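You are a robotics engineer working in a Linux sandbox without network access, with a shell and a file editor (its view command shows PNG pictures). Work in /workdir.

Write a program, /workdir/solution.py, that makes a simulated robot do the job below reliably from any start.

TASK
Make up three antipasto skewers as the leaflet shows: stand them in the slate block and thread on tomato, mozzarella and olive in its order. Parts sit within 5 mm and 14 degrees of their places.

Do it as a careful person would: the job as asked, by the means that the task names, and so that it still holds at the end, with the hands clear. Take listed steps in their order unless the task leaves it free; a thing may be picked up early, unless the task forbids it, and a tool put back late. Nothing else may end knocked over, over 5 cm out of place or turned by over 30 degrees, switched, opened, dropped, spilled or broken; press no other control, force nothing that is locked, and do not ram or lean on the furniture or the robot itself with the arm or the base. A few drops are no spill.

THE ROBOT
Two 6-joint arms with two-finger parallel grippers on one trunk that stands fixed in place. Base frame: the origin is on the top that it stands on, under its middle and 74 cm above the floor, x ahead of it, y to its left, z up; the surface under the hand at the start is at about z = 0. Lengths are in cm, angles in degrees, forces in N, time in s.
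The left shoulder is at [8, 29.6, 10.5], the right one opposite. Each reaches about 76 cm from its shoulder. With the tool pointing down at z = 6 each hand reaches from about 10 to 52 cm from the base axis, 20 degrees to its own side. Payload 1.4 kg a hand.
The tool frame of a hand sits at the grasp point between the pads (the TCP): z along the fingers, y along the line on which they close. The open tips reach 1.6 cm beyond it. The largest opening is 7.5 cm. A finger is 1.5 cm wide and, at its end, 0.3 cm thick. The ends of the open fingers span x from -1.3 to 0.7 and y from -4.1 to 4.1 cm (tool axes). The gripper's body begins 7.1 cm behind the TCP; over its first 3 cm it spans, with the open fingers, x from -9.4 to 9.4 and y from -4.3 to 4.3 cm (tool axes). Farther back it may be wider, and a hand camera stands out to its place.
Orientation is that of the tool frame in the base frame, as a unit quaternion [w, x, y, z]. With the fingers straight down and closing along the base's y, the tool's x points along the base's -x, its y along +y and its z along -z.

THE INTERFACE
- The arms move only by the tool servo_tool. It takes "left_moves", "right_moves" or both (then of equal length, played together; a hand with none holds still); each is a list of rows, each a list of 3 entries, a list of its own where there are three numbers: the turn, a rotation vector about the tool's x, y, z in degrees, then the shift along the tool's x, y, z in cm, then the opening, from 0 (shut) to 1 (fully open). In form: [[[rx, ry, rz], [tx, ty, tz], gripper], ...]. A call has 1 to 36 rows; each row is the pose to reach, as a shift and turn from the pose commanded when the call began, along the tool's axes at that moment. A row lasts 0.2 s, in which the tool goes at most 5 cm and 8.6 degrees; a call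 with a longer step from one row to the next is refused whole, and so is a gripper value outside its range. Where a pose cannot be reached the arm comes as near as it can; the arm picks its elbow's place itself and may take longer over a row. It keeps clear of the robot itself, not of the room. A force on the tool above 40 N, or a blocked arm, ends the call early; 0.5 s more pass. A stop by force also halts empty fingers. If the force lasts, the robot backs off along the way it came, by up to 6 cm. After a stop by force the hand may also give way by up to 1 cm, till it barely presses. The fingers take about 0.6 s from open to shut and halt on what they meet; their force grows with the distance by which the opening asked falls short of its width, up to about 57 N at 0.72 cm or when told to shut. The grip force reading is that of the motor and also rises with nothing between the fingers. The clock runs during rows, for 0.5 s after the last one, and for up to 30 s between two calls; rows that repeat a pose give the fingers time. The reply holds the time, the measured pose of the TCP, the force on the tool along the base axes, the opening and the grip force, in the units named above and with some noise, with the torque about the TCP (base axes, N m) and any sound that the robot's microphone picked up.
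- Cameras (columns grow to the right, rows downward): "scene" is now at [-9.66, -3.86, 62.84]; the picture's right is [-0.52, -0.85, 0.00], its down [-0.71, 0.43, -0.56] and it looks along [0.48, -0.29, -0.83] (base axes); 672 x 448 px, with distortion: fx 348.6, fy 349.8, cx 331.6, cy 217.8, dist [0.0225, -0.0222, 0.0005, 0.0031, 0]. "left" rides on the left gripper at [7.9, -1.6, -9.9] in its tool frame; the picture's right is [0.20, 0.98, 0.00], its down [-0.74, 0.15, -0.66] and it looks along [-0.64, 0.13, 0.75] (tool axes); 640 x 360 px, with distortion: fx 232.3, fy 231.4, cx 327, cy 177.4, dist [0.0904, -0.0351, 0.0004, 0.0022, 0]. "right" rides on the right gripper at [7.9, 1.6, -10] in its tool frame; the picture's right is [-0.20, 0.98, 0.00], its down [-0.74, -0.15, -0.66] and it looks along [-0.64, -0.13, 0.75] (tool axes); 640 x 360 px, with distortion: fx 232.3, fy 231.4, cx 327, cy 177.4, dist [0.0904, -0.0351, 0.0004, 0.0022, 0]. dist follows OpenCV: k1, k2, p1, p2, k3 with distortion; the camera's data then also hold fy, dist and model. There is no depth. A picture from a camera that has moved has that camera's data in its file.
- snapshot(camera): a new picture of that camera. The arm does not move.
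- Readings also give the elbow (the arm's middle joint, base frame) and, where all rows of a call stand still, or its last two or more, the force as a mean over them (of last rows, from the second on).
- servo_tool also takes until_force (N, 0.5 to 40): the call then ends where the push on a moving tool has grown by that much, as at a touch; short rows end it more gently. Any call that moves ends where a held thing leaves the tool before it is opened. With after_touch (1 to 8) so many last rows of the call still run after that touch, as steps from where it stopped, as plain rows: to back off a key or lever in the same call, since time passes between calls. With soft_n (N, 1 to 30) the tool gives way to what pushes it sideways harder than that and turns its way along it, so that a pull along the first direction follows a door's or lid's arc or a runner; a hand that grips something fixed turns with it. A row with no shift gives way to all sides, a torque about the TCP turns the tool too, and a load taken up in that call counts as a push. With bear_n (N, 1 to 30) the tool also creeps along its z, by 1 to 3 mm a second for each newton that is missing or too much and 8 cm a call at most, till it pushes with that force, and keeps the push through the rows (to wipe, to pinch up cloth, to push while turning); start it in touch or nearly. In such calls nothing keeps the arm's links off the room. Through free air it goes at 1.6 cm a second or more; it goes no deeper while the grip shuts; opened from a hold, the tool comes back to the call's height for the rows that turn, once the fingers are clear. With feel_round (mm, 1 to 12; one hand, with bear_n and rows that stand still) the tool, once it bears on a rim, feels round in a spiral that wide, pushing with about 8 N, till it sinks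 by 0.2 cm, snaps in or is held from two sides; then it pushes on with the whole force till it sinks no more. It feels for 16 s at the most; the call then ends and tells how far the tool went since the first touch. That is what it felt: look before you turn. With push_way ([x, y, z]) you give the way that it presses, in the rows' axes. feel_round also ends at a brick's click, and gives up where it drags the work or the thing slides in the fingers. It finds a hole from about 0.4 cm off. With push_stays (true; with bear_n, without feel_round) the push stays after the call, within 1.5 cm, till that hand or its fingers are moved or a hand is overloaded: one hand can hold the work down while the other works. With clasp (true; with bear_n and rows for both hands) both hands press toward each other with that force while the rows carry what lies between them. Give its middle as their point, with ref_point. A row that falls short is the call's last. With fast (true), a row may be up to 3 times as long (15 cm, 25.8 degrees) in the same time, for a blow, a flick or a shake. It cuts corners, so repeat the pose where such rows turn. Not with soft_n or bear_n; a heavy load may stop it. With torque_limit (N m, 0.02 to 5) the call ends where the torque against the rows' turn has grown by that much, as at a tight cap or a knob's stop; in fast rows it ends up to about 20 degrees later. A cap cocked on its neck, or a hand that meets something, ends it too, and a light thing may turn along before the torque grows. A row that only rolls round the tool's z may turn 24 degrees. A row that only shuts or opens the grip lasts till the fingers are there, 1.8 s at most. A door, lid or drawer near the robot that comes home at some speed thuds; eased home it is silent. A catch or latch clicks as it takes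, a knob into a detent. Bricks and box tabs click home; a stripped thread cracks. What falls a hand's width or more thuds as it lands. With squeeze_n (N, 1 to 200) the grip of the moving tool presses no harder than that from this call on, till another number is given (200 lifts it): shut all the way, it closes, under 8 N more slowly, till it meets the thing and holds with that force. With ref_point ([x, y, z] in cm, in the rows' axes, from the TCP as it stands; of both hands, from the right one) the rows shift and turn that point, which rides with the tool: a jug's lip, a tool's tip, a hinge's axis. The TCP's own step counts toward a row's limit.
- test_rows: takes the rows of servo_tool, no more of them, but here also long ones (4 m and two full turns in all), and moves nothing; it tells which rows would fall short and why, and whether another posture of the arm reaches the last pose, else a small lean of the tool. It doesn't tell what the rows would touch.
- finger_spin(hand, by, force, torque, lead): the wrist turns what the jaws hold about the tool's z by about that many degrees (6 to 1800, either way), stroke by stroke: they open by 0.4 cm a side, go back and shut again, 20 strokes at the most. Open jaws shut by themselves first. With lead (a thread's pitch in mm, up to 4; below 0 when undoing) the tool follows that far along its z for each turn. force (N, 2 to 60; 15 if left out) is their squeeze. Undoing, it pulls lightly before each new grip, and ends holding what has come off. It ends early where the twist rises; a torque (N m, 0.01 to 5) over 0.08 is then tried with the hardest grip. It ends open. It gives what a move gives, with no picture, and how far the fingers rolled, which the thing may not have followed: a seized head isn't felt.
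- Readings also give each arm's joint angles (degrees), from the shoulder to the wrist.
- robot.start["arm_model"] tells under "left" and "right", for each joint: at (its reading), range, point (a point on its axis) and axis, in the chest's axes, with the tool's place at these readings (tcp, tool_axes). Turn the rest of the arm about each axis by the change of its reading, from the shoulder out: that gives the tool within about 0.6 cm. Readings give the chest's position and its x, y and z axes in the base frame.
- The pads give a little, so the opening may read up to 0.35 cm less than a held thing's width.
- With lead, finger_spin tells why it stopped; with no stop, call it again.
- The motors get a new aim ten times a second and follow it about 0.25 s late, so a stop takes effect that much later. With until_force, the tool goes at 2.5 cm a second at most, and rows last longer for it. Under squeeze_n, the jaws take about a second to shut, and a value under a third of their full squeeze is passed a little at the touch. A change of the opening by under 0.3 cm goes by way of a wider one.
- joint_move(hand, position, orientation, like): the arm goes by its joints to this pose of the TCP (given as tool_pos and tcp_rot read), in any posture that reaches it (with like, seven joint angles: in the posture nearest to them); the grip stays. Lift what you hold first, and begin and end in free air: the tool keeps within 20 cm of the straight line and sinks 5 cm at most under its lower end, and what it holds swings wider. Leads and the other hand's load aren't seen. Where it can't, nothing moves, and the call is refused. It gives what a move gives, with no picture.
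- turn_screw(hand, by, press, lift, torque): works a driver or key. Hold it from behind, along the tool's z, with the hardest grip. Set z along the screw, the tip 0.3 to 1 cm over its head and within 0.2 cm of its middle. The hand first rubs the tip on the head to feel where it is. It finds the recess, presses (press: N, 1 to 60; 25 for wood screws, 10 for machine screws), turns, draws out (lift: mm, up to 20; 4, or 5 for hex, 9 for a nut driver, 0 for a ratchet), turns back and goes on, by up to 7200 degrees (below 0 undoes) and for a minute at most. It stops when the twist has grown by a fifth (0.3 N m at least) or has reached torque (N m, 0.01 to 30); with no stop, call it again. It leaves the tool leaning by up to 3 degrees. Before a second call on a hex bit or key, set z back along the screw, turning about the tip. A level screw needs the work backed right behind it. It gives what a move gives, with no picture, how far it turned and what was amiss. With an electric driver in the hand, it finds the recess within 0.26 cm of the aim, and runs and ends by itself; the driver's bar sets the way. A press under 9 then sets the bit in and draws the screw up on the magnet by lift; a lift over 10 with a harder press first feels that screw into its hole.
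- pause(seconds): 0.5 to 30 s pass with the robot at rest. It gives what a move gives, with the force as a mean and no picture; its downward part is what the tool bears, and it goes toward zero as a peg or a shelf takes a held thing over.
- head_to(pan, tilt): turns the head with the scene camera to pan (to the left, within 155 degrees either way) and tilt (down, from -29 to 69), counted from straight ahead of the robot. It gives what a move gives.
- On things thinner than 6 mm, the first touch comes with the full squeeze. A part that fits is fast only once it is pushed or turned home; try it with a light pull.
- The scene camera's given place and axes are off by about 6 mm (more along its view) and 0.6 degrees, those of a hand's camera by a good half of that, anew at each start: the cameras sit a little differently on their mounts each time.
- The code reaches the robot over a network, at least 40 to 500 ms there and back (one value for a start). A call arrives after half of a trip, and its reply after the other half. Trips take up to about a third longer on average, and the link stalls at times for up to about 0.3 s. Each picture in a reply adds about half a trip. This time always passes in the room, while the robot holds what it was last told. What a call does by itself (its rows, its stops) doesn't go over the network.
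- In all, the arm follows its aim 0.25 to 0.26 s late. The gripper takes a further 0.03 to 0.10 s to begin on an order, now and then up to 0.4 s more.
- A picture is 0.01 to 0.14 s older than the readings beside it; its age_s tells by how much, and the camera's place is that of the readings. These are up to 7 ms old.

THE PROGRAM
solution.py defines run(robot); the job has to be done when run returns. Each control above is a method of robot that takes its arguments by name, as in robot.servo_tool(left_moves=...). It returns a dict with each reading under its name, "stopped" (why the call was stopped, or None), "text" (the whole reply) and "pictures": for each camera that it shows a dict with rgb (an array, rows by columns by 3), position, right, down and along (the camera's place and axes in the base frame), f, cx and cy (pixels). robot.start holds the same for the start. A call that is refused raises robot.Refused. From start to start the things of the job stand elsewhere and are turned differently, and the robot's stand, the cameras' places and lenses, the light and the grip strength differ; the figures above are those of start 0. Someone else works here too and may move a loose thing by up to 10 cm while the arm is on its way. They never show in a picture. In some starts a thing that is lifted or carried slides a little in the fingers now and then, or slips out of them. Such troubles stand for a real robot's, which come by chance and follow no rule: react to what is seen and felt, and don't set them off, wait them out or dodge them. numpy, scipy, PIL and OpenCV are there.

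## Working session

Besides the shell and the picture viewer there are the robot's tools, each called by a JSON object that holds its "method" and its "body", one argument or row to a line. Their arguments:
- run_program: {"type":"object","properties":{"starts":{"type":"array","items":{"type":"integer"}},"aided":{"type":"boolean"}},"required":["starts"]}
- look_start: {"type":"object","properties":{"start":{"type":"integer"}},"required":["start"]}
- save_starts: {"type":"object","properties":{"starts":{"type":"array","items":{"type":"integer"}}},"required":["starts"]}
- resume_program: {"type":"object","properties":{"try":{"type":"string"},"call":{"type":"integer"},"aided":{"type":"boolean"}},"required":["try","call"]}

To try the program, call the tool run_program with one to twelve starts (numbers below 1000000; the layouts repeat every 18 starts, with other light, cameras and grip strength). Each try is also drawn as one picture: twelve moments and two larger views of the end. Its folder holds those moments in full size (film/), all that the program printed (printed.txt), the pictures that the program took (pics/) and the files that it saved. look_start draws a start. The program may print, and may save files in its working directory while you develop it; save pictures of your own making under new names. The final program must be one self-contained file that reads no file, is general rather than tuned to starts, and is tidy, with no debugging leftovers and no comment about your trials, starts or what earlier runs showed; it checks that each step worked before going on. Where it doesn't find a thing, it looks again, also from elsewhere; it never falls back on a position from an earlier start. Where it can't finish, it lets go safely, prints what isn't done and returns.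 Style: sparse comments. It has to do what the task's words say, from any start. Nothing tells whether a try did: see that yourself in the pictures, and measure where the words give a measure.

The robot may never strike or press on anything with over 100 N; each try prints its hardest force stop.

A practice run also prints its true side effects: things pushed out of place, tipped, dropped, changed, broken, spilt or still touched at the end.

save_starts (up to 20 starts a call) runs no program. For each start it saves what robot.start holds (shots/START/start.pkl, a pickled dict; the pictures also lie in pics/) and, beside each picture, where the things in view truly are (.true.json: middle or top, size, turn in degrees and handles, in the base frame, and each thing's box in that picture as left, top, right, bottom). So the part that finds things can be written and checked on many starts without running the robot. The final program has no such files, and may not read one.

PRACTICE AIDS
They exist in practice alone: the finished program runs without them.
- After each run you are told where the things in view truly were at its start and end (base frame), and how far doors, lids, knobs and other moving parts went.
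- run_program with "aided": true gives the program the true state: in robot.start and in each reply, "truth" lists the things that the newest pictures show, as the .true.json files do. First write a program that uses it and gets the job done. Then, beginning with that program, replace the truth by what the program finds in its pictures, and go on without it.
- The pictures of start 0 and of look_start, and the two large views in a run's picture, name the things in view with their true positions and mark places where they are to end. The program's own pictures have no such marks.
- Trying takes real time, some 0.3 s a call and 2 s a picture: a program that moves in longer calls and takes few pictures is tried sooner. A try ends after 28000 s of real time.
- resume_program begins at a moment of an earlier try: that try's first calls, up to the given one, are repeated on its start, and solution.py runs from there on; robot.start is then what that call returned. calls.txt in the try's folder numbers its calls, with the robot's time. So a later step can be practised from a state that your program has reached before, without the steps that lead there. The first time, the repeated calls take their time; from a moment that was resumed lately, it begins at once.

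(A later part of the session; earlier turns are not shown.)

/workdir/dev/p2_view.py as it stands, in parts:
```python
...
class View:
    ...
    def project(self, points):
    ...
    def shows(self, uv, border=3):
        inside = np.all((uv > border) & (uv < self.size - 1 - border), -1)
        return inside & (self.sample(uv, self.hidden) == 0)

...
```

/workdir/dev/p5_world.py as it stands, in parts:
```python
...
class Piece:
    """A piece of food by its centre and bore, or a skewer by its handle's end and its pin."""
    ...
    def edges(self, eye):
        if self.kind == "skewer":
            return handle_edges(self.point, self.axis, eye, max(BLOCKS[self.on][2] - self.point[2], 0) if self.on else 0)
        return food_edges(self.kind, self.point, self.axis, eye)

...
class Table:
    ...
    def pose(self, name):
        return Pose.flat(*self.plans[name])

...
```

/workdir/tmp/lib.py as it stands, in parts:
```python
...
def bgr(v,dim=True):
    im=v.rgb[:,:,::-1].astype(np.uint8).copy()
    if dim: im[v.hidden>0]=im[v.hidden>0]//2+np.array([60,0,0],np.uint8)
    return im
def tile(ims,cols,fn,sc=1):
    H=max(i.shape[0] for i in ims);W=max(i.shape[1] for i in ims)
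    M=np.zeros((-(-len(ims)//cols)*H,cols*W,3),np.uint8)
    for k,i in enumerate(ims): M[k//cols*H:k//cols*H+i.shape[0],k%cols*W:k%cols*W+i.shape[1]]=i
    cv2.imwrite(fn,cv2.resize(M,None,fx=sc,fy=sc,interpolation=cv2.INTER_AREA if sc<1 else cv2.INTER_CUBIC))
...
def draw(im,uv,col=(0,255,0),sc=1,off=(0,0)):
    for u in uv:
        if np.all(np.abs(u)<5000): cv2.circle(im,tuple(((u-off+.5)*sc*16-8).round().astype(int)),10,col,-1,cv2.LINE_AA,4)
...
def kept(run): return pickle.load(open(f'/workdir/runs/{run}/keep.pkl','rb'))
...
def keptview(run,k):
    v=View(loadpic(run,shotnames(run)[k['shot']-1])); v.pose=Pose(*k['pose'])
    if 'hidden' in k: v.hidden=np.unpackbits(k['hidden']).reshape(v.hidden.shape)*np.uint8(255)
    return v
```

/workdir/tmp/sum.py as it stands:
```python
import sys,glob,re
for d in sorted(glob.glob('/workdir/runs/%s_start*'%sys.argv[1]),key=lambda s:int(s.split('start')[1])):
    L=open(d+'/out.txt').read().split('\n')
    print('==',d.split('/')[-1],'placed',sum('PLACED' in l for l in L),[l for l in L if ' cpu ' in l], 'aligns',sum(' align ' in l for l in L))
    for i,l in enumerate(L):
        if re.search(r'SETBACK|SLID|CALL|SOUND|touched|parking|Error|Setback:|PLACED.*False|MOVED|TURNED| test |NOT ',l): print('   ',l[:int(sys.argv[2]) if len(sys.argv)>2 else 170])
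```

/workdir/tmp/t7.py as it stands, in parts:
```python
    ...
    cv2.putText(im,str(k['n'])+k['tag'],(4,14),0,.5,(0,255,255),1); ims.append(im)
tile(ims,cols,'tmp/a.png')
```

{"method": "run_program", "body": {
  "starts": [125,109,116,117,119,121,122,123,124,131],
  "aided": true
}}

```text
start 125: the program ran to its end; ended at 834 s after 472 calls; force stops 0; side effects: none; picture: runs/024_start125/film.png
truly, at the start (base frame, cm): buffet skewer middle [24.0, 14.8, 7.3], turned -135.0 degrees; cherry tomato middle [51.6, 45.3, 2.5], turned 145.0 degrees; mozzarella ball middle [66.1, 49.0, 1.3], turned -179.0 degrees; pitted olive middle [70.0, 43.0, 1.4], turned 32.0 degrees; buffet skewer middle [20.2, 11.0, 7.3], turned -135.0 degrees; pitted olive middle [36.1, 16.8, 1.4], turned 124.0 degrees; mozzarella ball middle [29.4, 34.9, 1.3], turned 166.0 degrees; cherry tomato middle [38.7, 48.5, 1.3], turned 114.0 degrees; buffet skewer middle [16.3, 7.1, 7.3], turned -135.0 degrees; cherry tomato middle [45.7, 18.0, 1.3], turned -120.0 degrees; mozzarella ball middle [38.3, 44.6, 1.4], turned -51.0 degrees; pitted olive middle [48.0, 41.4, 2.6], turned 142.0 degrees; leaflet middle [50.6, -2.2, 13.3], turned -147.0 degrees; balsamic bottle middle [25.4, -42.4, 11.8], turned -132.0 degrees; slate block middle [36.4, 27.2, 1.4], turned -135.0 degrees; beech board middle [55.2, 42.4, 0.6], turned -135.0 degrees
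truly, at the end (base frame, cm): buffet skewer middle [31.1, 22.0, 7.7], turned -112.0 degrees; cherry tomato middle [31.1, 22.0, 5.9], turned 108.0 degrees; mozzarella ball middle [41.9, 32.5, 8.5], turned -177.0 degrees; pitted olive middle [41.9, 32.6, 11.1], turned -19.0 degrees; buffet skewer middle [36.4, 27.2, 7.7], turned -87.0 degrees; pitted olive middle [31.3, 21.9, 11.1], turned 131.0 degrees; mozzarella ball middle [31.2, 21.9, 8.5], turned 137.0 degrees; cherry tomato middle [36.4, 27.2, 11.1], turned 78.0 degrees; buffet skewer middle [41.7, 32.6, 7.7], turned -63.0 degrees; cherry tomato middle [41.7, 32.6, 5.9], turned -109.0 degrees; mozzarella ball middle [36.5, 27.2, 8.6], turned -63.0 degrees; pitted olive middle [36.3, 27.2, 6.0], turned 120.0 degrees; balsamic bottle middle [25.4, -42.4, 11.8], turned -132.0 degrees; slate block middle [36.4, 27.2, 1.4], turned -135.0 degrees; leaflet middle [50.6, -2.2, 13.3], turned -147.0 degrees
All three skewers are made up.

start 109: the program ran to its end; ended at 644 s after 363 calls; force stops 0; side effects: none; picture: runs/024_start109/film.png
truly, at the start (base frame, cm): cherry tomato middle [43.7, 7.2, 1.3], turned -178.0 degrees; mozzarella ball middle [18.9, 3.1, 2.5], turned -138.0 degrees; pitted olive middle [38.0, -15.9, 1.4], turned -58.0 degrees; pitted olive middle [18.9, -34.4, 1.4], turned 25.0 degrees; mozzarella ball middle [17.4, 16.0, 1.3], turned -111.0 degrees; cherry tomato middle [37.0, 14.9, 1.3], turned -90.0 degrees; buffet skewer middle [26.5, -53.5, 7.3], turned -90.0 degrees; cherry tomato middle [43.2, 2.4, 1.3], turned 93.0 degrees; mozzarella ball middle [17.9, -11.0, 1.3], turned -95.0 degrees; pitted olive middle [29.6, 6.2, 2.6], turned -113.0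 degrees; leaflet middle [54.4, -22.4, 13.3], turned -90.0 degrees; slate block middle [26.5, -25.0, 1.4], turned -90.0 degrees; green olives jar middle [69.5, 30.0, 8.0], turned -83.0 degrees; mozzarella tub middle [68.7, 15.0, 3.8], turned -99.0 degrees; beech board middle [21.3, 2.2, 0.6], turned -94.0 degrees
truly, at the end (base frame, cm): buffet skewer middle [26.5, -32.5, 7.7], turned -64.0 degrees; cherry tomato middle [26.5, -32.5, 5.9], turned 125.0 degrees; mozzarella ball middle [26.5, -24.9, 8.6], turned 170.0 degrees; pitted olive middle [26.6, -32.4, 11.1], turned -59.0 degrees; buffet skewer middle [26.5, -25.0, 7.7], turned -37.0 degrees; pitted olive middle [26.6, -17.3, 11.1], turned 115.0 degrees; mozzarella ball middle [26.6, -32.4, 8.5], turned 165.0 degrees; cherry tomato middle [26.4, -24.9, 11.1], turned -133.0 degrees; buffet skewer middle [26.5, -17.4, 7.7], turned -9.0 degrees; cherry tomato middle [26.6, -17.3, 5.9], turned 87.0 degrees; mozzarella ball middle [26.6, -17.4, 8.5], turned -124.0 degrees; pitted olive middle [26.5, -24.8, 6.0], turned -150.0 degrees; slate block middle [26.5, -25.0, 1.4], turned -90.0 degrees; beech board middle [21.3, 2.2, 0.6], turned -94.0 degrees; leaflet middle [54.4, -22.4, 13.3], turned -90.0 degrees
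All three skewers are made up.

start 116: the program ran to its end; ended at 577 s after 349 calls; force stops 0; side effects: none; picture: runs/024_start116/film.png
truly, at the start (base frame, cm): cherry tomato middle [42.4, -16.3, 1.3], turned -103.0 degrees; mozzarella ball middle [14.5, -7.2, 2.5], turned 116.0 degrees; pitted olive middle [38.9, -10.7, 1.4], turned 51.0 degrees; buffet skewer middle [52.7, -43.5, 7.3], turned -45.0 degrees; pitted olive middle [17.7, -25.6, 1.4], turned -49.0 degrees; mozzarella ball middle [38.3, -3.9, 1.3], turned -123.0 degrees; cherry tomato middle [16.5, -14.7, 2.5], turned 6.0 degrees; buffet skewer middle [56.6, -47.4, 7.3], turned -45.0 degrees; cherry tomato middle [28.0, 4.8, 1.3], turned 155.0 degrees; mozzarella ball middle [16.5, 4.7, 1.3], turned 83.0 degrees; pitted olive middle [24.0, -28.4, 1.4], turned 152.0 degrees; mozzarella tub middle [38.0, 30.9, 3.8], turned -54.0 degrees; slate block middle [36.4, -27.2, 1.4], turned -45.0 degrees; green olives jar middle [27.9, 42.1, 8.0], turned -38.0 degrees; beech board middle [22.4, -8.5, 0.6], turned -50.0 degrees; leaflet middle [69.2, -13.0, 13.3], turned -26.0 degrees
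truly, at the end (base frame, cm): buffet skewer middle [41.7, -32.5, 7.7], turned -37.0 degrees; cherry tomato middle [31.1, -21.9, 5.9], turned -96.0 degrees; mozzarella ball middle [31.1, -21.9, 8.5], turned 65.0 degrees; pitted olive middle [36.4, -27.2, 6.0], turned 25.0 degrees; buffet skewer middle [36.4, -27.2, 7.7], turned -24.0 degrees; pitted olive middle [31.2, -21.9, 11.1], turned -100.0 degrees; mozzarella ball middle [41.9, -32.4, 8.5], turned -163.0 degrees; cherry tomato middle [36.3, -27.1, 11.1], turned -32.0 degrees; buffet skewer middle [31.2, -21.9, 7.7], turned -8.0 degrees; cherry tomato middle [41.6, -32.4, 5.9], turned 101.0 degrees; mozzarella ball middle [36.4, -27.1, 8.6], turned 16.0 degrees; pitted olive middle [41.9, -32.5, 11.1], turned 162.0 degrees; green olives jar middle [27.9, 42.1, 8.0], turned -38.0 degrees; mozzarella tub middle [38.0, 30.9, 3.8], turned -54.0 degrees; slate block middle [36.4, -27.2, 1.4], turned -45.0 degrees
All three skewers are made up.

start 117: the program ran to its end; ended at 501 s after 341 calls; force stops 0; side effects: none; picture: runs/024_start117/film.png
truly, at the start (base frame, cm): cherry tomato middle [31.8, -5.3, 1.3], turned 117.0 degrees; mozzarella ball middle [48.1, -22.1, 1.3], turned 170.0 degrees; pitted olive middle [26.0, -32.2, 1.4], turned -151.0 degrees; pitted olive middle [37.5, -39.0, 1.4], turned -94.0 degrees; mozzarella ball middle [34.2, -35.5, 1.3], turned -144.0 degrees; cherry tomato middle [13.6, -2.5, 1.3], turned 22.0 degrees; buffet skewer middle [56.6, -47.4, 7.3], turned -45.0 degrees; cherry tomato middle [38.7, -13.9, 1.3], turned 11.0 degrees; mozzarella ball middle [11.0, -17.5, 1.3], turned -83.0 degrees; pitted olive middle [28.5, 1.5, 1.4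], turned 102.0 degrees; slate block middle [36.4, -27.2, 1.4], turned -45.0 degrees; mozzarella tub middle [38.0, 30.9, 3.8], turned -54.0 degrees; green olives jar middle [27.9, 42.1, 8.0], turned -38.0 degrees; leaflet middle [54.6, -5.8, 13.3], turned -45.0 degrees; beech board middle [21.3, -9.6, 0.6], turned -46.0 degrees
truly, at the end (base frame, cm): buffet skewer middle [41.7, -32.5, 7.7], turned -37.0 degrees; cherry tomato middle [41.6, -32.5, 5.9], turned 68.0 degrees; mozzarella ball middle [36.4, -27.2, 8.6], turned 173.0 degrees; pitted olive middle [31.3, -21.9, 11.1], turned -127.0 degrees; buffet skewer middle [36.4, -27.2, 7.7], turned -24.0 degrees; pitted olive middle [41.9, -32.5, 11.1], turned -81.0 degrees; mozzarella ball middle [41.9, -32.5, 8.5], turned -167.0 degrees; cherry tomato middle [36.3, -27.1, 11.1], turned -108.0 degrees; buffet skewer middle [31.2, -21.9, 7.7], turned -19.0 degrees; cherry tomato middle [31.1, -21.9, 5.9], turned 2.0 degrees; mozzarella ball middle [31.2, -21.9, 8.5], turned -102.0 degrees; pitted olive middle [36.6, -27.3, 6.0], turned 51.0 degrees; green olives jar middle [27.9, 42.1, 8.0], turned -38.0 degrees; mozzarella tub middle [38.0, 30.9, 3.8], turned -54.0 degrees; slate block middle [36.4, -27.2, 1.4], turned -45.0 degrees
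All three skewers are made up.

start 119: the program ran to its end; ended at 612 s after 360 calls; force stops 0; side effects: none; picture: runs/024_start119/film.png
truly, at the start (base frame, cm): buffet skewer middle [45.3, -36.1, 7.3], turned -45.0 degrees; cherry tomato middle [19.2, -25.5, 1.3], turned 134.0 degrees; mozzarella ball middle [8.1, 4.7, 1.3], turned -6.0 degrees; pitted olive middle [25.8, -32.9, 1.4], turned -31.0 degrees; pitted olive middle [24.4, 0.9, 2.6], turned -179.0 degrees; mozzarella ball middle [12.9, -19.2, 1.3], turned 107.0 degrees; cherry tomato middle [27.7, 7.2, 1.3], turned -134.0 degrees; buffet skewer middle [53.0, -43.8, 7.3], turned -45.0 degrees; cherry tomato middle [32.3, -11.2, 1.3], turned -25.0 degrees; mozzarella ball middle [37.8, -15.3, 1.3], turned -51.0 degrees; pitted olive middle [39.0, -8.2, 1.4], turned 48.0 degrees; mozzarella tub middle [34.4, 34.4, 3.8], turned -54.0 degrees; slate block middle [32.9, -23.7, 1.4], turned -45.0 degrees; green olives jar middle [24.4, 45.6, 8.0], turned -38.0 degrees; leaflet middle [58.2, -7.3, 13.3], turned -41.0 degrees; beech board middle [18.9, -4.4, 0.6], turned -53.0 degrees
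truly, at the end (base frame, cm): buffet skewer middle [38.2, -29.0, 7.7], turned -34.0 degrees; cherry tomato middle [33.0, -23.6, 11.1], turned 161.0 degrees; mozzarella ball middle [27.5, -18.4, 8.5], turned 16.0 degrees; pitted olive middle [27.7, -18.3, 11.1], turned 45.0 degrees; buffet skewer middle [32.9, -23.7, 7.7], turned -19.0 degrees; pitted olive middle [38.4, -29.0, 11.1], turned 123.0 degrees; mozzarella ball middle [32.9, -23.6, 8.6], turned 93.0 degrees; cherry tomato middle [27.6, -18.4, 5.9], turned -165.0 degrees; buffet skewer middle [27.6, -18.4, 7.7], turned 0.0 degrees; cherry tomato middle [38.3, -29.0, 5.9], turned -66.0 degrees; mozzarella ball middle [38.3, -28.9, 8.5], turned -94.0 degrees; pitted olive middle [33.0, -23.6, 6.0], turned 30.0 degrees; green olives jar middle [24.4, 45.6, 8.0], turned -38.0 degrees; mozzarella tub middle [34.4, 34.4, 3.8], turned -54.0 degrees; slate block middle [32.9, -23.7, 1.4], turned -45.0 degrees; beech board middle [18.9, -4.4, 0.6], turned -53.0 degrees
All three skewers are made up.

start 121: the program ran to its end; ended at 833 s after 477 calls; force stops 0; side effects: none; picture: runs/024_start121/film.png
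truly, at the start (base frame, cm): cherry tomato middle [24.3, -25.9, 1.3], turned -159.0 degrees; mozzarella ball middle [14.3, 2.1, 1.3], turned 160.0 degrees; pitted olive middle [38.5, -16.1, 1.4], turned -56.0 degrees; buffet skewer middle [52.7, -43.5, 7.3], turned -45.0 degrees; pitted olive middle [37.7, -42.2, 1.4], turned 86.0 degrees; mozzarella ball middle [7.2, -2.0, 1.3], turned -65.0 degrees; cherry tomato middle [34.8, -12.0, 1.3], turned 12.0 degrees; buffet skewer middle [56.6, -47.4, 7.3], turned -45.0 degrees; cherry tomato middle [32.5, 0.8, 1.3], turned 116.0 degrees; mozzarella ball middle [32.7, -33.2, 1.3], turned -130.0 degrees; pitted olive middle [8.3, -10.9, 1.4], turned 147.0 degrees; slate block middle [36.4, -27.2, 1.4], turned -45.0 degrees; mozzarella tub middle [38.0, 30.9, 3.8], turned -54.0 degrees; green olives jar middle [27.9, 42.1, 8.0], turned -38.0 degrees; leaflet middle [56.5, 1.8, 13.3], turned -62.0 degrees; beech board middle [21.2, -8.5, 0.6], turned -45.0 degrees
truly, at the end (base frame, cm): buffet skewer middle [36.4, -27.2, 7.7], turned -26.0 degrees; cherry tomato middle [31.3, -21.9, 5.9], turned 176.0 degrees; mozzarella ball middle [41.7, -32.5, 8.5], turned 79.0 degrees; pitted olive middle [41.9, -32.4, 11.1], turned -82.0 degrees; buffet skewer middle [41.7, -32.5, 7.7], turned -33.0 degrees; pitted olive middle [36.6, -27.2, 6.0], turned 115.0 degrees; mozzarella ball middle [31.2, -21.9, 8.5], turned 142.0 degrees; cherry tomato middle [36.5, -27.1, 11.1], turned 5.0 degrees; buffet skewer middle [31.1, -21.9, 7.7], turned -6.0 degrees; cherry tomato middle [41.9, -32.5, 5.9], turned 64.0 degrees; mozzarella ball middle [36.4, -27.3, 8.6], turned -158.0 degrees; pitted olive middle [31.3, -21.9, 11.1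], turned 102.0 degrees; green olives jar middle [27.9, 42.1, 8.0], turned -38.0 degrees; mozzarella tub middle [38.0, 30.9, 3.8], turned -54.0 degrees; slate block middle [36.4, -27.2, 1.4], turned -45.0 degrees; beech board middle [21.2, -8.5, 0.6], turned -45.0 degrees
All three skewers are made up.

start 122: the program ran to its end; ended at 664 s after 439 calls; force stops 0; side effects: none; picture: runs/024_start122/film.png
truly, at the start (base frame, cm): buffet skewer middle [48.8, -39.6, 7.3], turned -45.0 degrees; cherry tomato middle [43.1, -15.3, 1.3], turned 167.0 degrees; mozzarella ball middle [24.8, -17.5, 2.5], turned -101.0 degrees; pitted olive middle [11.6, -14.1, 1.4], turned 73.0 degrees; buffet skewer middle [52.7, -43.5, 7.3], turned -45.0 degrees; pitted olive middle [13.9, -22.6, 1.4], turned 52.0 degrees; mozzarella ball middle [35.6, -37.5, 1.3], turned 34.0 degrees; cherry tomato middle [34.3, -5.9, 1.3], turned 135.0 degrees; buffet skewer middle [56.6, -47.4, 7.3], turned -45.0 degrees; cherry tomato middle [18.2, -3.9, 2.5], turned -74.0 degrees; mozzarella ball middle [25.1, -8.8, 2.5], turned 82.0 degrees; pitted olive middle [46.3, -25.1, 1.4], turned 47.0 degrees; slate block middle [36.4, -27.2, 1.4], turned -45.0 degrees; mozzarella tub middle [38.0, 30.9, 3.8], turned -54.0 degrees; green olives jar middle [27.9, 42.1, 8.0], turned -38.0 degrees; leaflet middle [55.2, -0.4, 13.3], turned -33.0 degrees
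truly, at the end (base frame, cm): buffet skewer middle [36.4, -27.2, 7.7], turned -28.0 degrees; cherry tomato middle [36.3, -27.2, 11.1], turned 148.0 degrees; mozzarella ball middle [36.4, -27.2, 8.6], turned -140.0 degrees; pitted olive middle [41.7, -32.5, 11.1], turned 19.0 degrees; buffet skewer middle [41.8, -32.5, 7.7], turned -33.0 degrees; pitted olive middle [31.2, -21.8, 11.1], turned 57.0 degrees; mozzarella ball middle [31.0, -21.8, 8.5], turned 119.0 degrees; cherry tomato middle [31.0, -21.8, 5.9], turned 103.0 degrees; buffet skewer middle [31.1, -21.9, 7.7], turned -8.0 degrees; cherry tomato middle [41.7, -32.5, 5.9], turned -155.0 degrees; mozzarella ball middle [41.7, -32.5, 8.5], turned 19.0 degrees; pitted olive middle [36.5, -27.2, 6.0], turned 68.0 degrees; green olives jar middle [27.9, 42.1, 8.0], turned -38.0 degrees; mozzarella tub middle [38.0, 30.9, 3.8], turned -54.0 degrees; slate block middle [36.4, -27.2, 1.4], turned -45.0 degrees; beech board middle [21.3, -8.5, 0.6], turned -45.0 degrees
All three skewers are made up.

start 123: the program ran to its end; ended at 656 s after 373 calls; force stops 0; side effects: none; picture: runs/024_start123/film.png
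truly, at the start (base frame, cm): buffet skewer middle [48.8, -39.6, 7.3], turned -45.0 degrees; cherry tomato middle [23.7, -27.9, 1.3], turned 140.0 degrees; mozzarella ball middle [49.6, -24.0, 1.3], turned 112.0 degrees; pitted olive middle [10.3, 0.8, 1.4], turned -70.0 degrees; buffet skewer middle [52.7, -43.5, 7.3], turned -45.0 degrees; pitted olive middle [15.1, -20.0, 1.4], turned 103.0 degrees; mozzarella ball middle [19.7, -1.6, 2.5], turned 124.0 degrees; cherry tomato middle [24.0, 4.2, 1.3], turned 42.0 degrees; buffet skewer middle [56.6, -47.4, 7.3], turned -45.0 degrees; cherry tomato middle [34.7, -2.1, 1.3], turned 87.0 degrees; mozzarella ball middle [30.4, -8.4, 2.5], turned -88.0 degrees; pitted olive middle [52.5, -32.2, 1.4], turned 108.0 degrees; mozzarella tub middle [38.0, 30.9, 3.8], turned -54.0 degrees; green olives jar middle [27.9, 42.1, 8.0], turned -38.0 degrees; slate block middle [36.4, -27.2, 1.4], turned -45.0 degrees; beech board middle [22.3, -9.3, 0.6], turned -46.0 degrees
truly, at the end (base frame, cm): buffet skewer middle [41.7, -32.5, 7.7], turned -36.0 degrees; cherry tomato middle [36.4, -27.3, 11.1], turned 160.0 degrees; mozzarella ball middle [31.3, -21.8, 8.5], turned 131.0 degrees; pitted olive middle [31.2, -21.9, 11.1], turned 168.0 degrees; buffet skewer middle [36.4, -27.2, 7.7], turned -24.0 degrees; pitted olive middle [41.8, -32.6, 11.1], turned 83.0 degrees; mozzarella ball middle [41.8, -32.5, 8.5], turned 61.0 degrees; cherry tomato middle [31.1, -21.9, 5.9], turned -3.0 degrees; buffet skewer middle [31.1, -21.9, 7.7], turned -8.0 degrees; cherry tomato middle [41.7, -32.5, 5.9], turned 39.0 degrees; mozzarella ball middle [36.5, -27.3, 8.6], turned -122.0 degrees; pitted olive middle [36.5, -27.2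, 6.0], turned 135.0 degrees; green olives jar middle [27.9, 42.1, 8.0], turned -38.0 degrees; mozzarella tub middle [38.0, 30.9, 3.8], turned -54.0 degrees; slate block middle [36.4, -27.2, 1.4], turned -45.0 degrees; beech board middle [22.7, -9.7, 0.6], turned -46.0 degrees
All three skewers are made up.

start 124: the program ran to its end; ended at 665 s after 430 calls; force stops 0; side effects: none; picture: runs/024_start124/film.png
truly, at the start (base frame, cm): cherry tomato middle [33.6, 7.9, 2.5], turned -99.0 degrees; mozzarella ball middle [35.5, -12.9, 1.3], turned 30.0 degrees; pitted olive middle [40.8, 12.5, 1.4], turned -35.0 degrees; pitted olive middle [35.3, -39.5, 1.4], turned -130.0 degrees; mozzarella ball middle [42.4, 7.5, 1.3], turned 102.0 degrees; cherry tomato middle [26.9, 11.5, 1.3], turned -38.0 degrees; buffet skewer middle [26.5, -53.5, 7.3], turned -90.0 degrees; cherry tomato middle [15.6, -3.7, 1.3], turned -161.0 degrees; mozzarella ball middle [37.0, -19.8, 1.3], turned -140.0 degrees; pitted olive middle [32.9, 0.3, 2.6], turned 24.0 degrees; leaflet middle [55.3, -31.0, 13.3], turned -92.0 degrees; slate block middle [26.5, -25.0, 1.4], turned -90.0 degrees; green olives jar middle [69.5, 30.0, 8.0], turned -83.0 degrees; beech board middle [29.0, -1.0, 0.6], turned -90.0 degrees; mozzarella tub middle [68.7, 15.0, 3.8], turned -99.0 degrees
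truly, at the end (base frame, cm): buffet skewer middle [26.5, -32.5, 7.7], turned -64.0 degrees; cherry tomato middle [26.4, -17.4, 5.9], turned -154.0 degrees; mozzarella ball middle [26.4, -17.4, 8.5], turned -19.0 degrees; pitted olive middle [26.5, -17.4, 11.1], turned -54.0 degrees; buffet skewer middle [26.5, -25.0, 7.7], turned -36.0 degrees; pitted olive middle [26.5, -32.5, 11.1], turned -127.0 degrees; mozzarella ball middle [26.6, -32.4, 8.5], turned 50.0 degrees; cherry tomato middle [26.4, -32.3, 5.9], turned -108.0 degrees; buffet skewer middle [26.5, -17.4, 7.7], turned -9.0 degrees; cherry tomato middle [26.5, -24.8, 11.1], turned 143.0 degrees; mozzarella ball middle [26.5, -24.8, 8.6], turned -103.0 degrees; pitted olive middle [26.5, -24.9, 6.0], turned -10.0 degrees; slate block middle [26.5, -25.0, 1.4], turned -90.0 degrees; beech board middle [29.0, -1.0, 0.6], turned -90.0 degrees; leaflet middle [55.3, -31.0, 13.3], turned -92.0 degrees
All three skewers are made up.

start 131: the program ran to its end; ended at 560 s after 390 calls; force stops 0; side effects: none; picture: runs/024_start131/film.png
truly, at the start (base frame, cm): buffet skewer middle [24.0, 14.8, 7.3], turned -135.0 degrees; cherry tomato middle [63.8, 42.2, 1.3], turned -72.0 degrees; mozzarella ball middle [49.6, 41.4, 2.5], turned -11.0 degrees; pitted olive middle [38.5, 12.0, 1.4], turned 97.0 degrees; buffet skewer middle [20.2, 11.0, 7.3], turned -135.0 degrees; pitted olive middle [35.3, 15.6, 1.4], turned 0.0 degrees; mozzarella ball middle [29.3, 38.6, 1.3], turned 132.0 degrees; cherry tomato middle [72.5, 40.7, 1.3], turned -31.0 degrees; buffet skewer middle [16.3, 7.1, 7.3], turned -135.0 degrees; cherry tomato middle [50.4, 30.1, 1.3], turned -73.0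 degrees; mozzarella ball middle [44.8, 49.5, 2.5], turned -137.0 degrees; pitted olive middle [62.2, 30.1, 1.4], turned 156.0 degrees; balsamic bottle middle [25.4, -42.4, 11.8], turned -132.0 degrees; slate block middle [36.4, 27.2, 1.4], turned -135.0 degrees; beech board middle [50.8, 48.0, 0.6], turned -137.0 degrees; leaflet middle [55.3, -1.6, 13.3], turned -136.0 degrees
truly, at the end (base frame, cm): buffet skewer middle [31.1, 22.0, 7.7], turned -113.0 degrees; cherry tomato middle [41.6, 32.7, 5.9], turned -105.0 degrees; mozzarella ball middle [41.8, 32.5, 8.5], turned -20.0 degrees; pitted olive middle [36.3, 27.3, 6.0], turned 120.0 degrees; buffet skewer middle [36.4, 27.3, 7.7], turned -87.0 degrees; pitted olive middle [31.2, 21.9, 11.1], turned 7.0 degrees; mozzarella ball middle [36.6, 27.3, 8.6], turned 107.0 degrees; cherry tomato middle [36.4, 27.3, 11.1], turned -41.0 degrees; buffet skewer middle [41.7, 32.6, 7.7], turned -64.0 degrees; cherry tomato middle [31.2, 21.9, 5.9], turned -121.0 degrees; mozzarella ball middle [31.1, 22.0, 8.5], turned 180.0 degrees; pitted olive middle [41.9, 32.6, 11.1], turned 161.0 degrees; balsamic bottle middle [25.4, -42.4, 11.8], turned -132.0 degrees; slate block middle [36.4, 27.2, 1.4], turned -135.0 degrees; beech board middle [50.8, 48.0, 0.6], turned -137.0 degrees
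All three skewers are made up.
```

```bash
cd /workdir && cp -r dev bak/dev024 && python3 tmp/sum.py 024 140
```

```text
== 024_start109 placed 12 ['363 cpu 82.313644785 pictures 104'] aligns 21
== 024_start116 placed 12 ['349 cpu 84.33080874299999 pictures 105'] aligns 19
    320     test right hand would fall short: row 16, 17 (row 16: the arm would meet the robot's body; short by 0.5 cm and 0.0 degrees; another 
== 024_start117 placed 12 ['341 cpu 97.869766082 pictures 103'] aligns 18
== 024_start119 placed 12 ['360 cpu 119.527957516 pictures 107'] aligns 18
    313    CALL off [-0.55 -0.13  2.92] [-1.32 -4.02 -4.45  8.07  1.21 -1.66] [-10.05 -23.57 139.06  47.33   1.72  -0.51]
    314    CALL off [-0.16 -0.27  3.8 ] [-2.39 -5.07 -5.77  9.29  2.55 -3.08] [-10.57 -23.7  139.02  47.36   2.75  -1.33]
    314 SETBACK the hand was stopped before the olive: it fell short
== 024_start121 placed 12 ['477 cpu 111.835020194 pictures 135'] aligns 28
    247 SETBACK something is in the way of the mozzarella
    258 SETBACK the mozzarella is no longer where it was
    268     test right hand would fall short: row 14 (row 14: the arm would meet the robot's body; short by 2.7 cm and 214.0 degrees; another po
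    269     test right hand would fall short: row 10 (row 10: joint 4 at its end (1 is at the shoulder); short by 4.3 cm and 233.0 degrees; anot
    270     test right hand would fall short: row 13 (row 13: the arm would meet the robot's body; short by 3.2 cm and 222.0 degrees; another po
    282 SETBACK something is in the way of the mozzarella
    291     test right hand would fall short: row 14, 15 (row 14: joint 4, 6 at its end (1 is at the shoulder); short by 2.4 cm and 186.0 degree
    298 SETBACK something is in the way of the mozzarella
    317    CALL off [-0.13 -0.29 -2.85] [ 0.01  2.49  4.29 -5.9   0.13 -0.26] [ 73.52   8.01 121.34  56.53  40.71 -97.15]
    320    CALL off [-0.06  0.02 -2.23] [-0.24 -0.7   5.25 -3.98  0.69 -0.78] [ 16.89 -29.92 123.29  46.55   2.77  -2.32]
    321    CALL off [-0.07  0.01 -2.24] [-0.26 -0.73  5.29 -3.98  0.71 -0.79] [ 16.87 -29.95 123.33  46.55   2.79  -2.34]
    326 SLID mozzarella 10 18 15 18 [ 0.07 -0.03 -0.42] 0.0
    356 SETBACK the mozzarella could not be lined up
    357    CALL off [ 0.06  0.02 -2.42] [-0.01 -2.26  7.29 -5.4   0.1  -0.32] [ 17.57 -27.24 110.68  56.38   1.69  -1.06]
    358 parking 4.89 [24.22 -4.53  3.54] [0.01 0.02 1.  ] [-0.66  0.   -0.75]
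== 024_start122 placed 12 ['439 cpu 122.586533862 pictures 134'] aligns 23
    51    CALL off [-0.23  0.03  2.31] [-0.27 -1.16 -3.91  4.69  0.77 -0.55] [-3.6   5.56 99.49 51.54 -1.93  5.03]
    52 touched 2.7 2.6685300116710433 [-0.01  0.    0.02]
    68    CALL off [-0.12 -0.01  2.52] [-0.33 -0.84 -4.76  5.37  0.76 -0.4 ] [-3.4   5.99 99.04 51.69 -2.28  5.39]
    69 touched 2.7 2.744241468280794 [ 0.02 -0.   -0.03]
    265 SLID mozzarella 2 17 11 21 [-0.01 -0.2  -0.83] 1.0
    269 SLID mozzarella 12 22 15 18 [-0.37 -0.07  0.52] 0.0
    282 SETBACK the mozzarella did not stay in its place
    293 SETBACK the mozzarella is no longer where it was
    323 parking 3.57 [24.89 -9.16  2.93] [ 0.28 -0.02  0.96] [-0.85 -0.21 -0.48]
    400 SLID tomato 13 17 19 19 [-0.06  0.02  0.06] 0.0
    408     test right hand would fall short: row 5, 6 (row 5: the arm would meet the robot's body; short by 5.4 cm and 2.0 degrees; no clear po
    409     test right hand would fall short: row 21, 22 (row 21: the arm would meet the robot's body; short by 4.9 cm and 3.0 degrees; no clear
    410     test right hand would fall short: row 18, 19 (row 18: the arm would meet the robot's body; short by 6.0 cm and 2.0 degrees; no clear
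    411     test right hand would fall short: row 11, 12 (row 11: the arm would meet the robot's body; short by 3.3 cm and 1.0 degrees; no clear
== 024_start123 placed 12 ['373 cpu 96.178374855 pictures 110'] aligns 23
    274     test right hand would fall short: row 5 (row 5: the arm would meet the robot's body; short by 0.9 cm and 1.0 degrees; no clear postu
    275     test right hand would fall short: row 15 (row 15: the arm would meet the robot's body; short by 0.4 cm and 1.0 degrees; no clear pos
    278 SETBACK the olive is no longer where it was
== 024_start124 placed 12 ['430 cpu 120.455227533 pictures 123'] aligns 29
    29     test right hand would fall short: row 13 (row 13: joint 6 at its end (1 is at the shoulder); short by 0.4 cm and 87.0 degrees; anothe
    146 SETBACK the tomato is no longer where it was
    169 parking 4.55 [23.   -1.4   3.15] [ 0.06 -0.05  1.  ] [-0.56 -0.08 -0.82]
    279 SLID mozzarella 12 17 15 17 [ 0.05 -0.01 -0.05] 0.0
== 024_start125 placed 12 ['472 cpu 128.122928845 pictures 143'] aligns 23
    226 parking 3.99 [29.26 35.54  2.41] [ 0.04 -0.08  1.  ] [ 0.71 -0.   -0.7 ]
    290 SLID mozzarella 11 15 14 15 [-0.02  0.02 -0.02] 0.0
    291 parking 4.26 [28.98 34.78  1.58] [0.03 0.01 1.  ] [-0.67 -0.01 -0.74]
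    389 SETBACK the olive is no longer where it was
    428 parking 4.07 [37.28 44.44  2.01] [ 0.13 -0.12  0.98] [-0.74 -0.16 -0.65]
== 024_start131 placed 12 ['390 cpu 94.25471867 pictures 117'] aligns 23
    220 SLID mozzarella 11 16 13 15 [-0.15 -0.    0.15] 0.0
    323 parking 4.7 [42.07 49.38  2.91] [-0.01 -0.01  1.  ] [-0.76 -0.01 -0.65]
```

```bash
cd /workdir && show(){ awk -v a=$2 -v b=$3 '$1>=a && $1<=b' runs/$1/out.txt | grep -v "sight\|audit" | cut -c1-${4:-210}; }; echo 122; show 024_start122 44 76; show 024_start122 255 295; echo 119; show 024_start119 303 330
```

```text
122
44   regard skewer 0.76 32 moved [0.01 0.1  0.18] depth 0.16 at [ 2.71 -0.1   8.95] 0.17
50   regard skewer 0.9 38 moved [-0.02 -0.02 -0.01] depth 0.0 at [ 2.69 -0.12  8.95] 0.17
50 align [-0.03  0.03  0.1 ] 
51    CALL off [-0.23  0.03  2.31] [-0.27 -1.16 -3.91  4.69  0.77 -0.55] [-3.6   5.56 99.49 51.54 -1.93  5.03]
52 down True [-0.16  0.08  1.67] [0.1  0.03 1.41] 29 33
52 touched 2.7 2.6685300116710433 [-0.01  0.    0.02]
55   regard skewer 0.86 36 moved [0.03 0.   0.  ] depth -0.06 at [ 2.73 -0.12  8.93] 0.17
60   regard skewer 0.86 36 moved [-0.01  0.   -0.  ] depth 0.03 at [ 2.71 -0.11  8.93] 0.17
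60 align [ 0.09 -0.    0.21] 
65   regard skewer 0.83 35 moved [-0.01 -0.    0.  ] depth 0.05 at [ 2.7  -0.12  8.93] 0.17
65 align [ 0.1  -0.03  0.06] 
67   regard skewer 0.86 36 moved [ 0.   -0.01  0.  ] depth 0.03 at [ 2.7  -0.13  8.93] 0.17
67 align [-0.01  0.07 -0.12] 
68    CALL off [-0.12 -0.01  2.52] [-0.33 -0.84 -4.76  5.37  0.76 -0.4 ] [-3.4   5.99 99.04 51.69 -2.28  5.39]
69 down True [-0.1   0.13  1.74] [0.09 0.1  1.55] 27 33
69 touched 2.7 2.744241468280794 [ 0.02 -0.   -0.03]
72   regard skewer 0.86 36 moved [0.02 0.   0.  ] depth -0.03 at [ 2.71 -0.13  8.96] 0.17
74   regard skewer 0.88 37 moved [-0.02  0.01 -0.  ] depth 0.04 at [ 2.69 -0.12  8.96] 0.17
74 align [-0.01 -0.02  0.04] 
76 down False [0.1  0.   0.02] [0.05 0.01 0.06] 25 33
256 track mozzarella 23 36 True [ 0.13 -0.12 -0.15] [ 36.56 -38.47   0.52] 0.0 (array([ 35.6, -37.5,   1.3]), 0)
260   regard mozzarella 0.5 9 moved [ 0.12 -0.22  0.3 ] depth 0.2 at [ 0.09 -0.22  1.2 ] 2.7
265 SLID mozzarella 2 17 11 21 [-0.01 -0.2  -0.83] 1.0
265   regard mozzarella 0.52 11 moved [ 0.36 -0.19  0.75] depth 0.0 at [ 0.33 -0.18  1.65] 2.7
265 align [-0.06 -0.2  -0.68] ('TRUE off', array([-1.35, -0.19,  2.4 ]), 'err', array([ 1.26,  0.  , -1.12]), 0)
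267   regard mozzarella 0.57 12 moved [ 0.02 -0.   -0.05] depth -0.05 at [ 0.35 -0.19  1.61] 2.7
267 align [-0.02  0.02 -0.  ] ('TRUE off', array([-1.32,  0.01,  3.  ]), 'err', array([ 1.3 ,  0.01, -1.04]), 1)
269 SLID mozzarella 12 22 15 18 [-0.37 -0.07  0.52] 0.0
269   regard mozzarella 0.83 15 moved [ 0.17  0.05 -0.62] depth -0.04 at [ 0.52 -0.13  0.99] 2.7
269 onto False -1.8983860116417528 [1.5 0.2 1.3] (array([ 29.9, -21.9,  14.4]), 1)
270 lowered False 8.793907127155116 [2.3 0.1 2.4]
273 there mozzarella 3 0.08 False [ 0.11 -0.02  0.07] (array([ 36.4, -27.2,   8.6]), 0)
276 there mozzarella 4 0.11 False [0.11 0.1  0.19] (array([ 36.4, -27.2,   8.6]), 0)
279 there mozzarella 2 0.06 False [-0.03 -0.14 -0.13] (array([ 36.4, -27.2,   8.6]), 0)
282 there mozzarella 11 0.31 False [0.03 0.1  0.02] (array([ 36.4, -27.2,   8.6]), 0)
282 SETBACK the mozzarella did not stay in its place
287     anchor 23 29 [ 0.07 -0.27 -0.16]
290     anchor 126 132 [ 0.45  0.09 -0.22]
293 track mozzarella 1 36 False [-0.25 -0.01  0.11] [  0.03 -64.27   1.33] 0.0 (array([ 23. , -29.3,   1.4]), 109)
293 SETBACK the mozzarella is no longer where it was
119
304 there tomato 32 0.89 True [0.08 0.06 0.09] (array([ 33. , -23.7,  11.1]), 0)
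304 PLACED tomato 1
307 examine olive True [ 25.87 -32.47   1.34] [-0.04  0.    1.  ] 1.3 [0. 0. 1.] (array([ 25.8, -32.9,   1.4]), 0)
308   grasp olive [ 25.87 -32.47   1.34] lean 15.0 pitch 15.0 yaw 0.0 2.14
310 track olive 35 36 True [-0.15  0.04  0.19] [ 25.68 -32.42   1.63] 0.0 (array([ 25.8, -32.9,   1.4]), 0)
312 track olive 28 36 True [-0.33  0.1   0.25] [ 25.51 -32.31   1.65] 0.0 (array([ 25.8, -32.9,   1.4]), 0)
313    CALL off [-0.55 -0.13  2.92] [-1.32 -4.02 -4.45  8.07  1.21 -1.66] [-10.05 -23.57 139.06  47.33   1.72  -0.51]
314    CALL off [-0.16 -0.27  3.8 ] [-2.39 -5.07 -5.77  9.29  2.55 -3.08] [-10.57 -23.7  139.02  47.36   2.75  -1.33]
314 SETBACK the hand was stopped before the olive: it fell short
320     anchor 46 46 [-0.43 -0.49 -0.41]
323     anchor 106 115 [-0.39 -0.46 -0.18]
326 examine olive True [ 25.9  -32.47   1.33] [-0.06  0.    1.  ] 1.2 [0. 0. 1.] (array([ 25.8, -32.9,   1.4]), 0)
327   grasp olive [ 25.9  -32.47   1.33] lean 20.0 pitch 20.0 yaw -40.0 1.96
329       searched holder 36 30 [-0.  0.  0.]
329 track olive 33 36 True [-0.08  0.11  0.15] [ 25.73 -32.3    1.54] 0.0 (array([ 25.8, -32.9,   1.4]), 0)
```

```bash
cd /workdir && show(){ awk -v a=$2 -v b=$3 '$1>=a && $1<=b' runs/$1/out.txt | grep -v "sight\|audit" | cut -c1-${4:-210}; }; echo 121; show 024_start121 240 362 190
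```

```text
121
241 there mozzarella 36 1.0 True [ 0.07 -0.04  0.07] (array([ 36.4, -27.3,   8.6]), 0)
241 PLACED mozzarella 1
244 examine mozzarella True [ 6.79 -1.27  1.24] [ 0.03 -0.07  1.  ] 1.32 [-0.  0.  1.] (array([ 7.2, -2. ,  1.3]), 180)
245   grasp mozzarella [ 6.79 -1.27  1.24] lean 40.0 pitch 40.0 yaw 80.0 1.36
247 track mozzarella 19 36 True [-0.2   0.05 -0.09] [ 4.14 -0.92  0.81] 0.0 (array([ 7.2, -2. ,  1.3]), 180)
247 SETBACK something is in the way of the mozzarella
252     anchor 32 39 [-0.64 -0.4   0.75]
255     anchor 112 118 [-0.29 -0.08  0.28]
258 track mozzarella 0 36 False [0.   0.   0.04] [ -1.54 -55.06   1.26] 0.0 (array([ 36.4, -27.3,   8.6]), 0)
258 SETBACK the mozzarella is no longer where it was
264     anchor 29 34 [-0.63 -0.39  0.82]
267     anchor 111 118 [-0.29 -0.09  0.31]
268     test right hand would fall short: row 14 (row 14: the arm would meet the robot's body; short by 2.7 cm and 214.0 degrees; another posture of the arm reaches the last pose)
269     test right hand would fall short: row 10 (row 10: joint 4 at its end (1 is at the shoulder); short by 4.3 cm and 233.0 degrees; another posture of the arm reaches the last pose)
270     test right hand would fall short: row 13 (row 13: the arm would meet the robot's body; short by 3.2 cm and 222.0 degrees; another posture of the arm reaches the last pose)
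274 examine mozzarella True [6.1  0.48 0.8 ] [ 0.13 -0.32  0.94] 0.71 [-0.  0.  1.] (array([ 7.2, -2. ,  1.3]), 180)
277 examine mozzarella True [ 6.38 -1.66  1.34] [ 0.06 -0.05  1.  ] 1.8 [0. 0. 1.] (array([ 7.2, -2. ,  1.3]), 180)
278   grasp mozzarella [ 6.38 -1.66  1.34] lean 40.0 pitch 40.0 yaw 80.0 0.54
280 track mozzarella 36 36 True [0.13 0.07 0.25] [ 6.51 -1.59  1.59] 0.0 (array([ 7.2, -2. ,  1.3]), 180)
282 track mozzarella 21 36 True [0.06 0.11 0.03] [ 4.26 -0.77  1.11] 0.0 (array([ 7.2, -2. ,  1.3]), 180)
282 SETBACK something is in the way of the mozzarella
287     anchor 31 38 [-0.63 -0.39  0.77]
290     anchor 111 118 [-0.29 -0.09  0.29]
291     test right hand would fall short: row 14, 15 (row 14: joint 4, 6 at its end (1 is at the shoulder); short by 2.4 cm and 186.0 degrees; another posture of the arm reaches the last pos
295 examine mozzarella True [ 6.54 -1.21  1.37] [-0.   -0.05  1.  ] 1.18 [ 0. -0.  1.] (array([ 7.2, -2. ,  1.3]), 180)
296   grasp mozzarella [ 6.54 -1.21  1.37] lean 40.0 pitch 40.0 yaw 80.0 0.16
298 track mozzarella 20 36 True [-1.   -0.2   0.04] [ 5.54 -1.4   1.41] 0.0 (array([ 7.2, -2. ,  1.3]), 180)
298 SETBACK something is in the way of the mozzarella
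303     anchor 36 39 [-0.28 -0.04  0.41]
306     anchor 113 118 [-0.29 -0.09  0.32]
309 examine mozzarella True [ 6.72 -1.18  1.33] [ 0.02 -0.06  1.  ] 1.1 [ 0. -0.  1.] (array([ 7.2, -2. ,  1.3]), 180)
310   grasp mozzarella [ 6.72 -1.18  1.33] lean 40.0 pitch 40.0 yaw 80.0 -0.44
312 track mozzarella 36 36 True [-0.11 -0.43  0.3 ] [ 6.62 -1.61  1.62] 0.0 (array([ 7.2, -2. ,  1.3]), 180)
314 track mozzarella 20 36 True [-0.8   0.18  0.4 ] [ 5.82 -1.43  1.66] 0.0 (array([ 7.2, -2. ,  1.3]), 180)
317    CALL off [-0.13 -0.29 -2.85] [ 0.01  2.49  4.29 -5.9   0.13 -0.26] [ 73.52   8.01 121.34  56.53  40.71 -97.15]
318   regard mozzarella 0.89 16 moved [-0.13 -0.02  0.21] depth 0.25 at [-0.21 -0.14  1.02] 2.86
320    CALL off [-0.06  0.02 -2.23] [-0.24 -0.7   5.25 -3.98  0.69 -0.78] [ 16.89 -29.92 123.29  46.55   2.77  -2.32]
321    CALL off [-0.07  0.01 -2.24] [-0.26 -0.73  5.29 -3.98  0.71 -0.79] [ 16.87 -29.95 123.33  46.55   2.79  -2.34]
326 SLID mozzarella 10 18 15 18 [ 0.07 -0.03 -0.42] 0.0
326   regard mozzarella 0.83 15 moved [ 0.23 -0.06  0.35] depth -0.0 at [ 0.02 -0.2   1.37] 2.86
326 align [-0.09 -0.07 -2.1 ] ('TRUE off', array([-1.43, -0.03,  0.4 ]), 'err', array([ 1.33, -0.02, -0.54]), 179)
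331   regard mozzarella 0.72 13 moved [-0.03 -0.01  0.01] depth 0.03 at [-0.01 -0.21  1.38] 2.86
331 align [-0.06 -0.1  -1.85] ('TRUE off', array([-1.45, -0.13,  0.7 ]), 'err', array([ 1.37,  0.04, -0.59]), 179)
336   regard mozzarella 0.78 14 moved [0.   0.01 0.03] depth 0.04 at [-0.01 -0.2   1.41] 2.86
336 align [-0.18 -0.01 -1.84] ('TRUE off', array([-1.53, -0.01,  0.7 ]), 'err', array([ 1.35,  0.03, -0.58]), 179)
341   regard mozzarella 0.84 16 moved [-0.    0.03  0.03] depth 0.06 at [-0.01 -0.17  1.44] 2.86
341 align [-0.12 -0.01 -1.69] ('TRUE off', array([-1.43, -0.03,  0.9 ]), 'err', array([ 1.32,  0.04, -0.63]), 178)
346   regard mozzarella 0.84 16 moved [-0.02 -0.01 -0.01] depth 0.03 at [-0.03 -0.18  1.43] 2.86
346 align [-0.18 -0.04 -1.68] ('TRUE off', array([-1.55, -0.1 ,  0.9 ]), 'err', array([ 1.37,  0.1 , -0.62]), 178)
351   regard mozzarella 0.67 12 moved [-0.01 -0.03 -0.01] depth 0.01 at [-0.03 -0.21  1.43] 2.86
351 align [-0.13 -0.   -1.86] ('TRUE off', array([-1.53, -0.01,  0.7 ]), 'err', array([ 1.4 ,  0.03, -0.6 ]), 179)
356   regard mozzarella 0.89 16 moved [-0.01  0.   -0.  ] depth 0.0 at [-0.04 -0.2   1.42] 2.86
356 align [-0.16  0.   -1.79] ('TRUE off', array([-1.53, -0.02,  0.7 ]), 'err', array([ 1.37,  0.05, -0.53]), 178)
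356 SETBACK the mozzarella could not be lined up
357    CALL off [ 0.06  0.02 -2.42] [-0.01 -2.26  7.29 -5.4   0.1  -0.32] [ 17.57 -27.24 110.68  56.38   1.69  -1.06]
358 parking 4.89 [24.22 -4.53  3.54] [0.01 0.02 1.  ] [-0.66  0.   -0.75]
361   regard mozzarella 0.72 13 moved [ 0.01 -0.    0.  ] depth -0.02 at [-0.03 -0.21  1.42] 2.86
```

```bash
cd /workdir && cat tmp/t7.py; cat > tmp/c1.py <<'EOF'
from lib import *
# crops of kept views: run:n,... W,H,scale,cols
ims=[];W,H,sc,cols=map(int,sys.argv[2].split(','))
for a in sys.argv[1].split(','):
    run,n=a.split(':'); run=run.replace('/','_start')
    for k in kept(run):
        if k['n']==int(n):
            v=keptview(run,k); p=Piece(k['kind'],k['point'],k['axis'],on=k.get('on')); uv=v.project(p.edges(v.pose.p)[0])
            o=np.clip(uv.mean(0)-[W/2,H/2],0,v.size-[W,H]).astype(int)
            im=cv2.resize(bgr(v,False)[o[1]:o[1]+H,o[0]:o[0]+W],None,fx=sc,fy=sc,interpolation=cv2.INTER_CUBIC)
            draw(im,uv[v.shows(uv)],(0,255,0),sc,o); draw(im,uv[~v.shows(uv)],(255,0,0),sc,o)
            cv2.putText(im,'%s:%s'%(run[9:],n),(4,16),0,.5,(0,255,255),1); ims.append(im)
tile(ims,cols,'tmp/a.png')
EOF
PYTHONPATH=$PYTHONPATH:tmp python3 tmp/c1.py 024/121:247,024/121:282,024/121:298,024/121:314,024/121:318,024/121:326,024/121:356,024/121:258,024/122:254,024/122:256,024/122:260,024/122:265,024/122:267,024/122:269,024/122:293,024/125:389 100,80,3,4
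```

```text
from lib import *
# usage: runs tags kinds W,H,scale,cols nlo:nhi[:step]
tags=sys.argv[2].split(','); kinds=sys.argv[3].split(',')
W,H,sc,cols=[float(a) for a in sys.argv[4].split(',')]; W,H,cols=int(W),int(H),int(cols)
rng=[int(a) for a in sys.argv[5].split(':')] if len(sys.argv)>5 else [0,9999]
ims=[]
for run in sys.argv[1].split(','):
  for k in [k for k in kept(run) if k['tag'] in tags and (k['kind'] in kinds or kinds==['all']) and rng[0]<=k['n']<=rng[1]][::rng[2] if len(rng)>2 else 1]:
    v=keptview(run,k); p=Piece(k['kind'],k['point'],k['axis'],on=k.get('on'))
    c=v.project(p.along(1.7 if p.kind=='skewer' else 0)).round().astype(int); o=np.clip(c-[W//2,H//2],0,[640-W,360-H])
    im=cv2.resize(bgr(v)[o[1]:o[1]+H,o[0]:o[0]+W],None,fx=sc,fy=sc,interpolation=cv2.INTER_CUBIC)
    draw(im,v.project(p.edges(v.pose.p)[0]),sc=sc,off=o)
    if p.kind!='skewer': draw(im,v.project(p.along(np.array([SHAPES[p.kind][2]-.08]))),(255,255,0),sc=sc,off=o)
    cv2.putText(im,str(k['n'])+k['tag'],(4,14),0,.5,(0,255,255),1); ims.append(im)
tile(ims,cols,'tmp/a.png')
```

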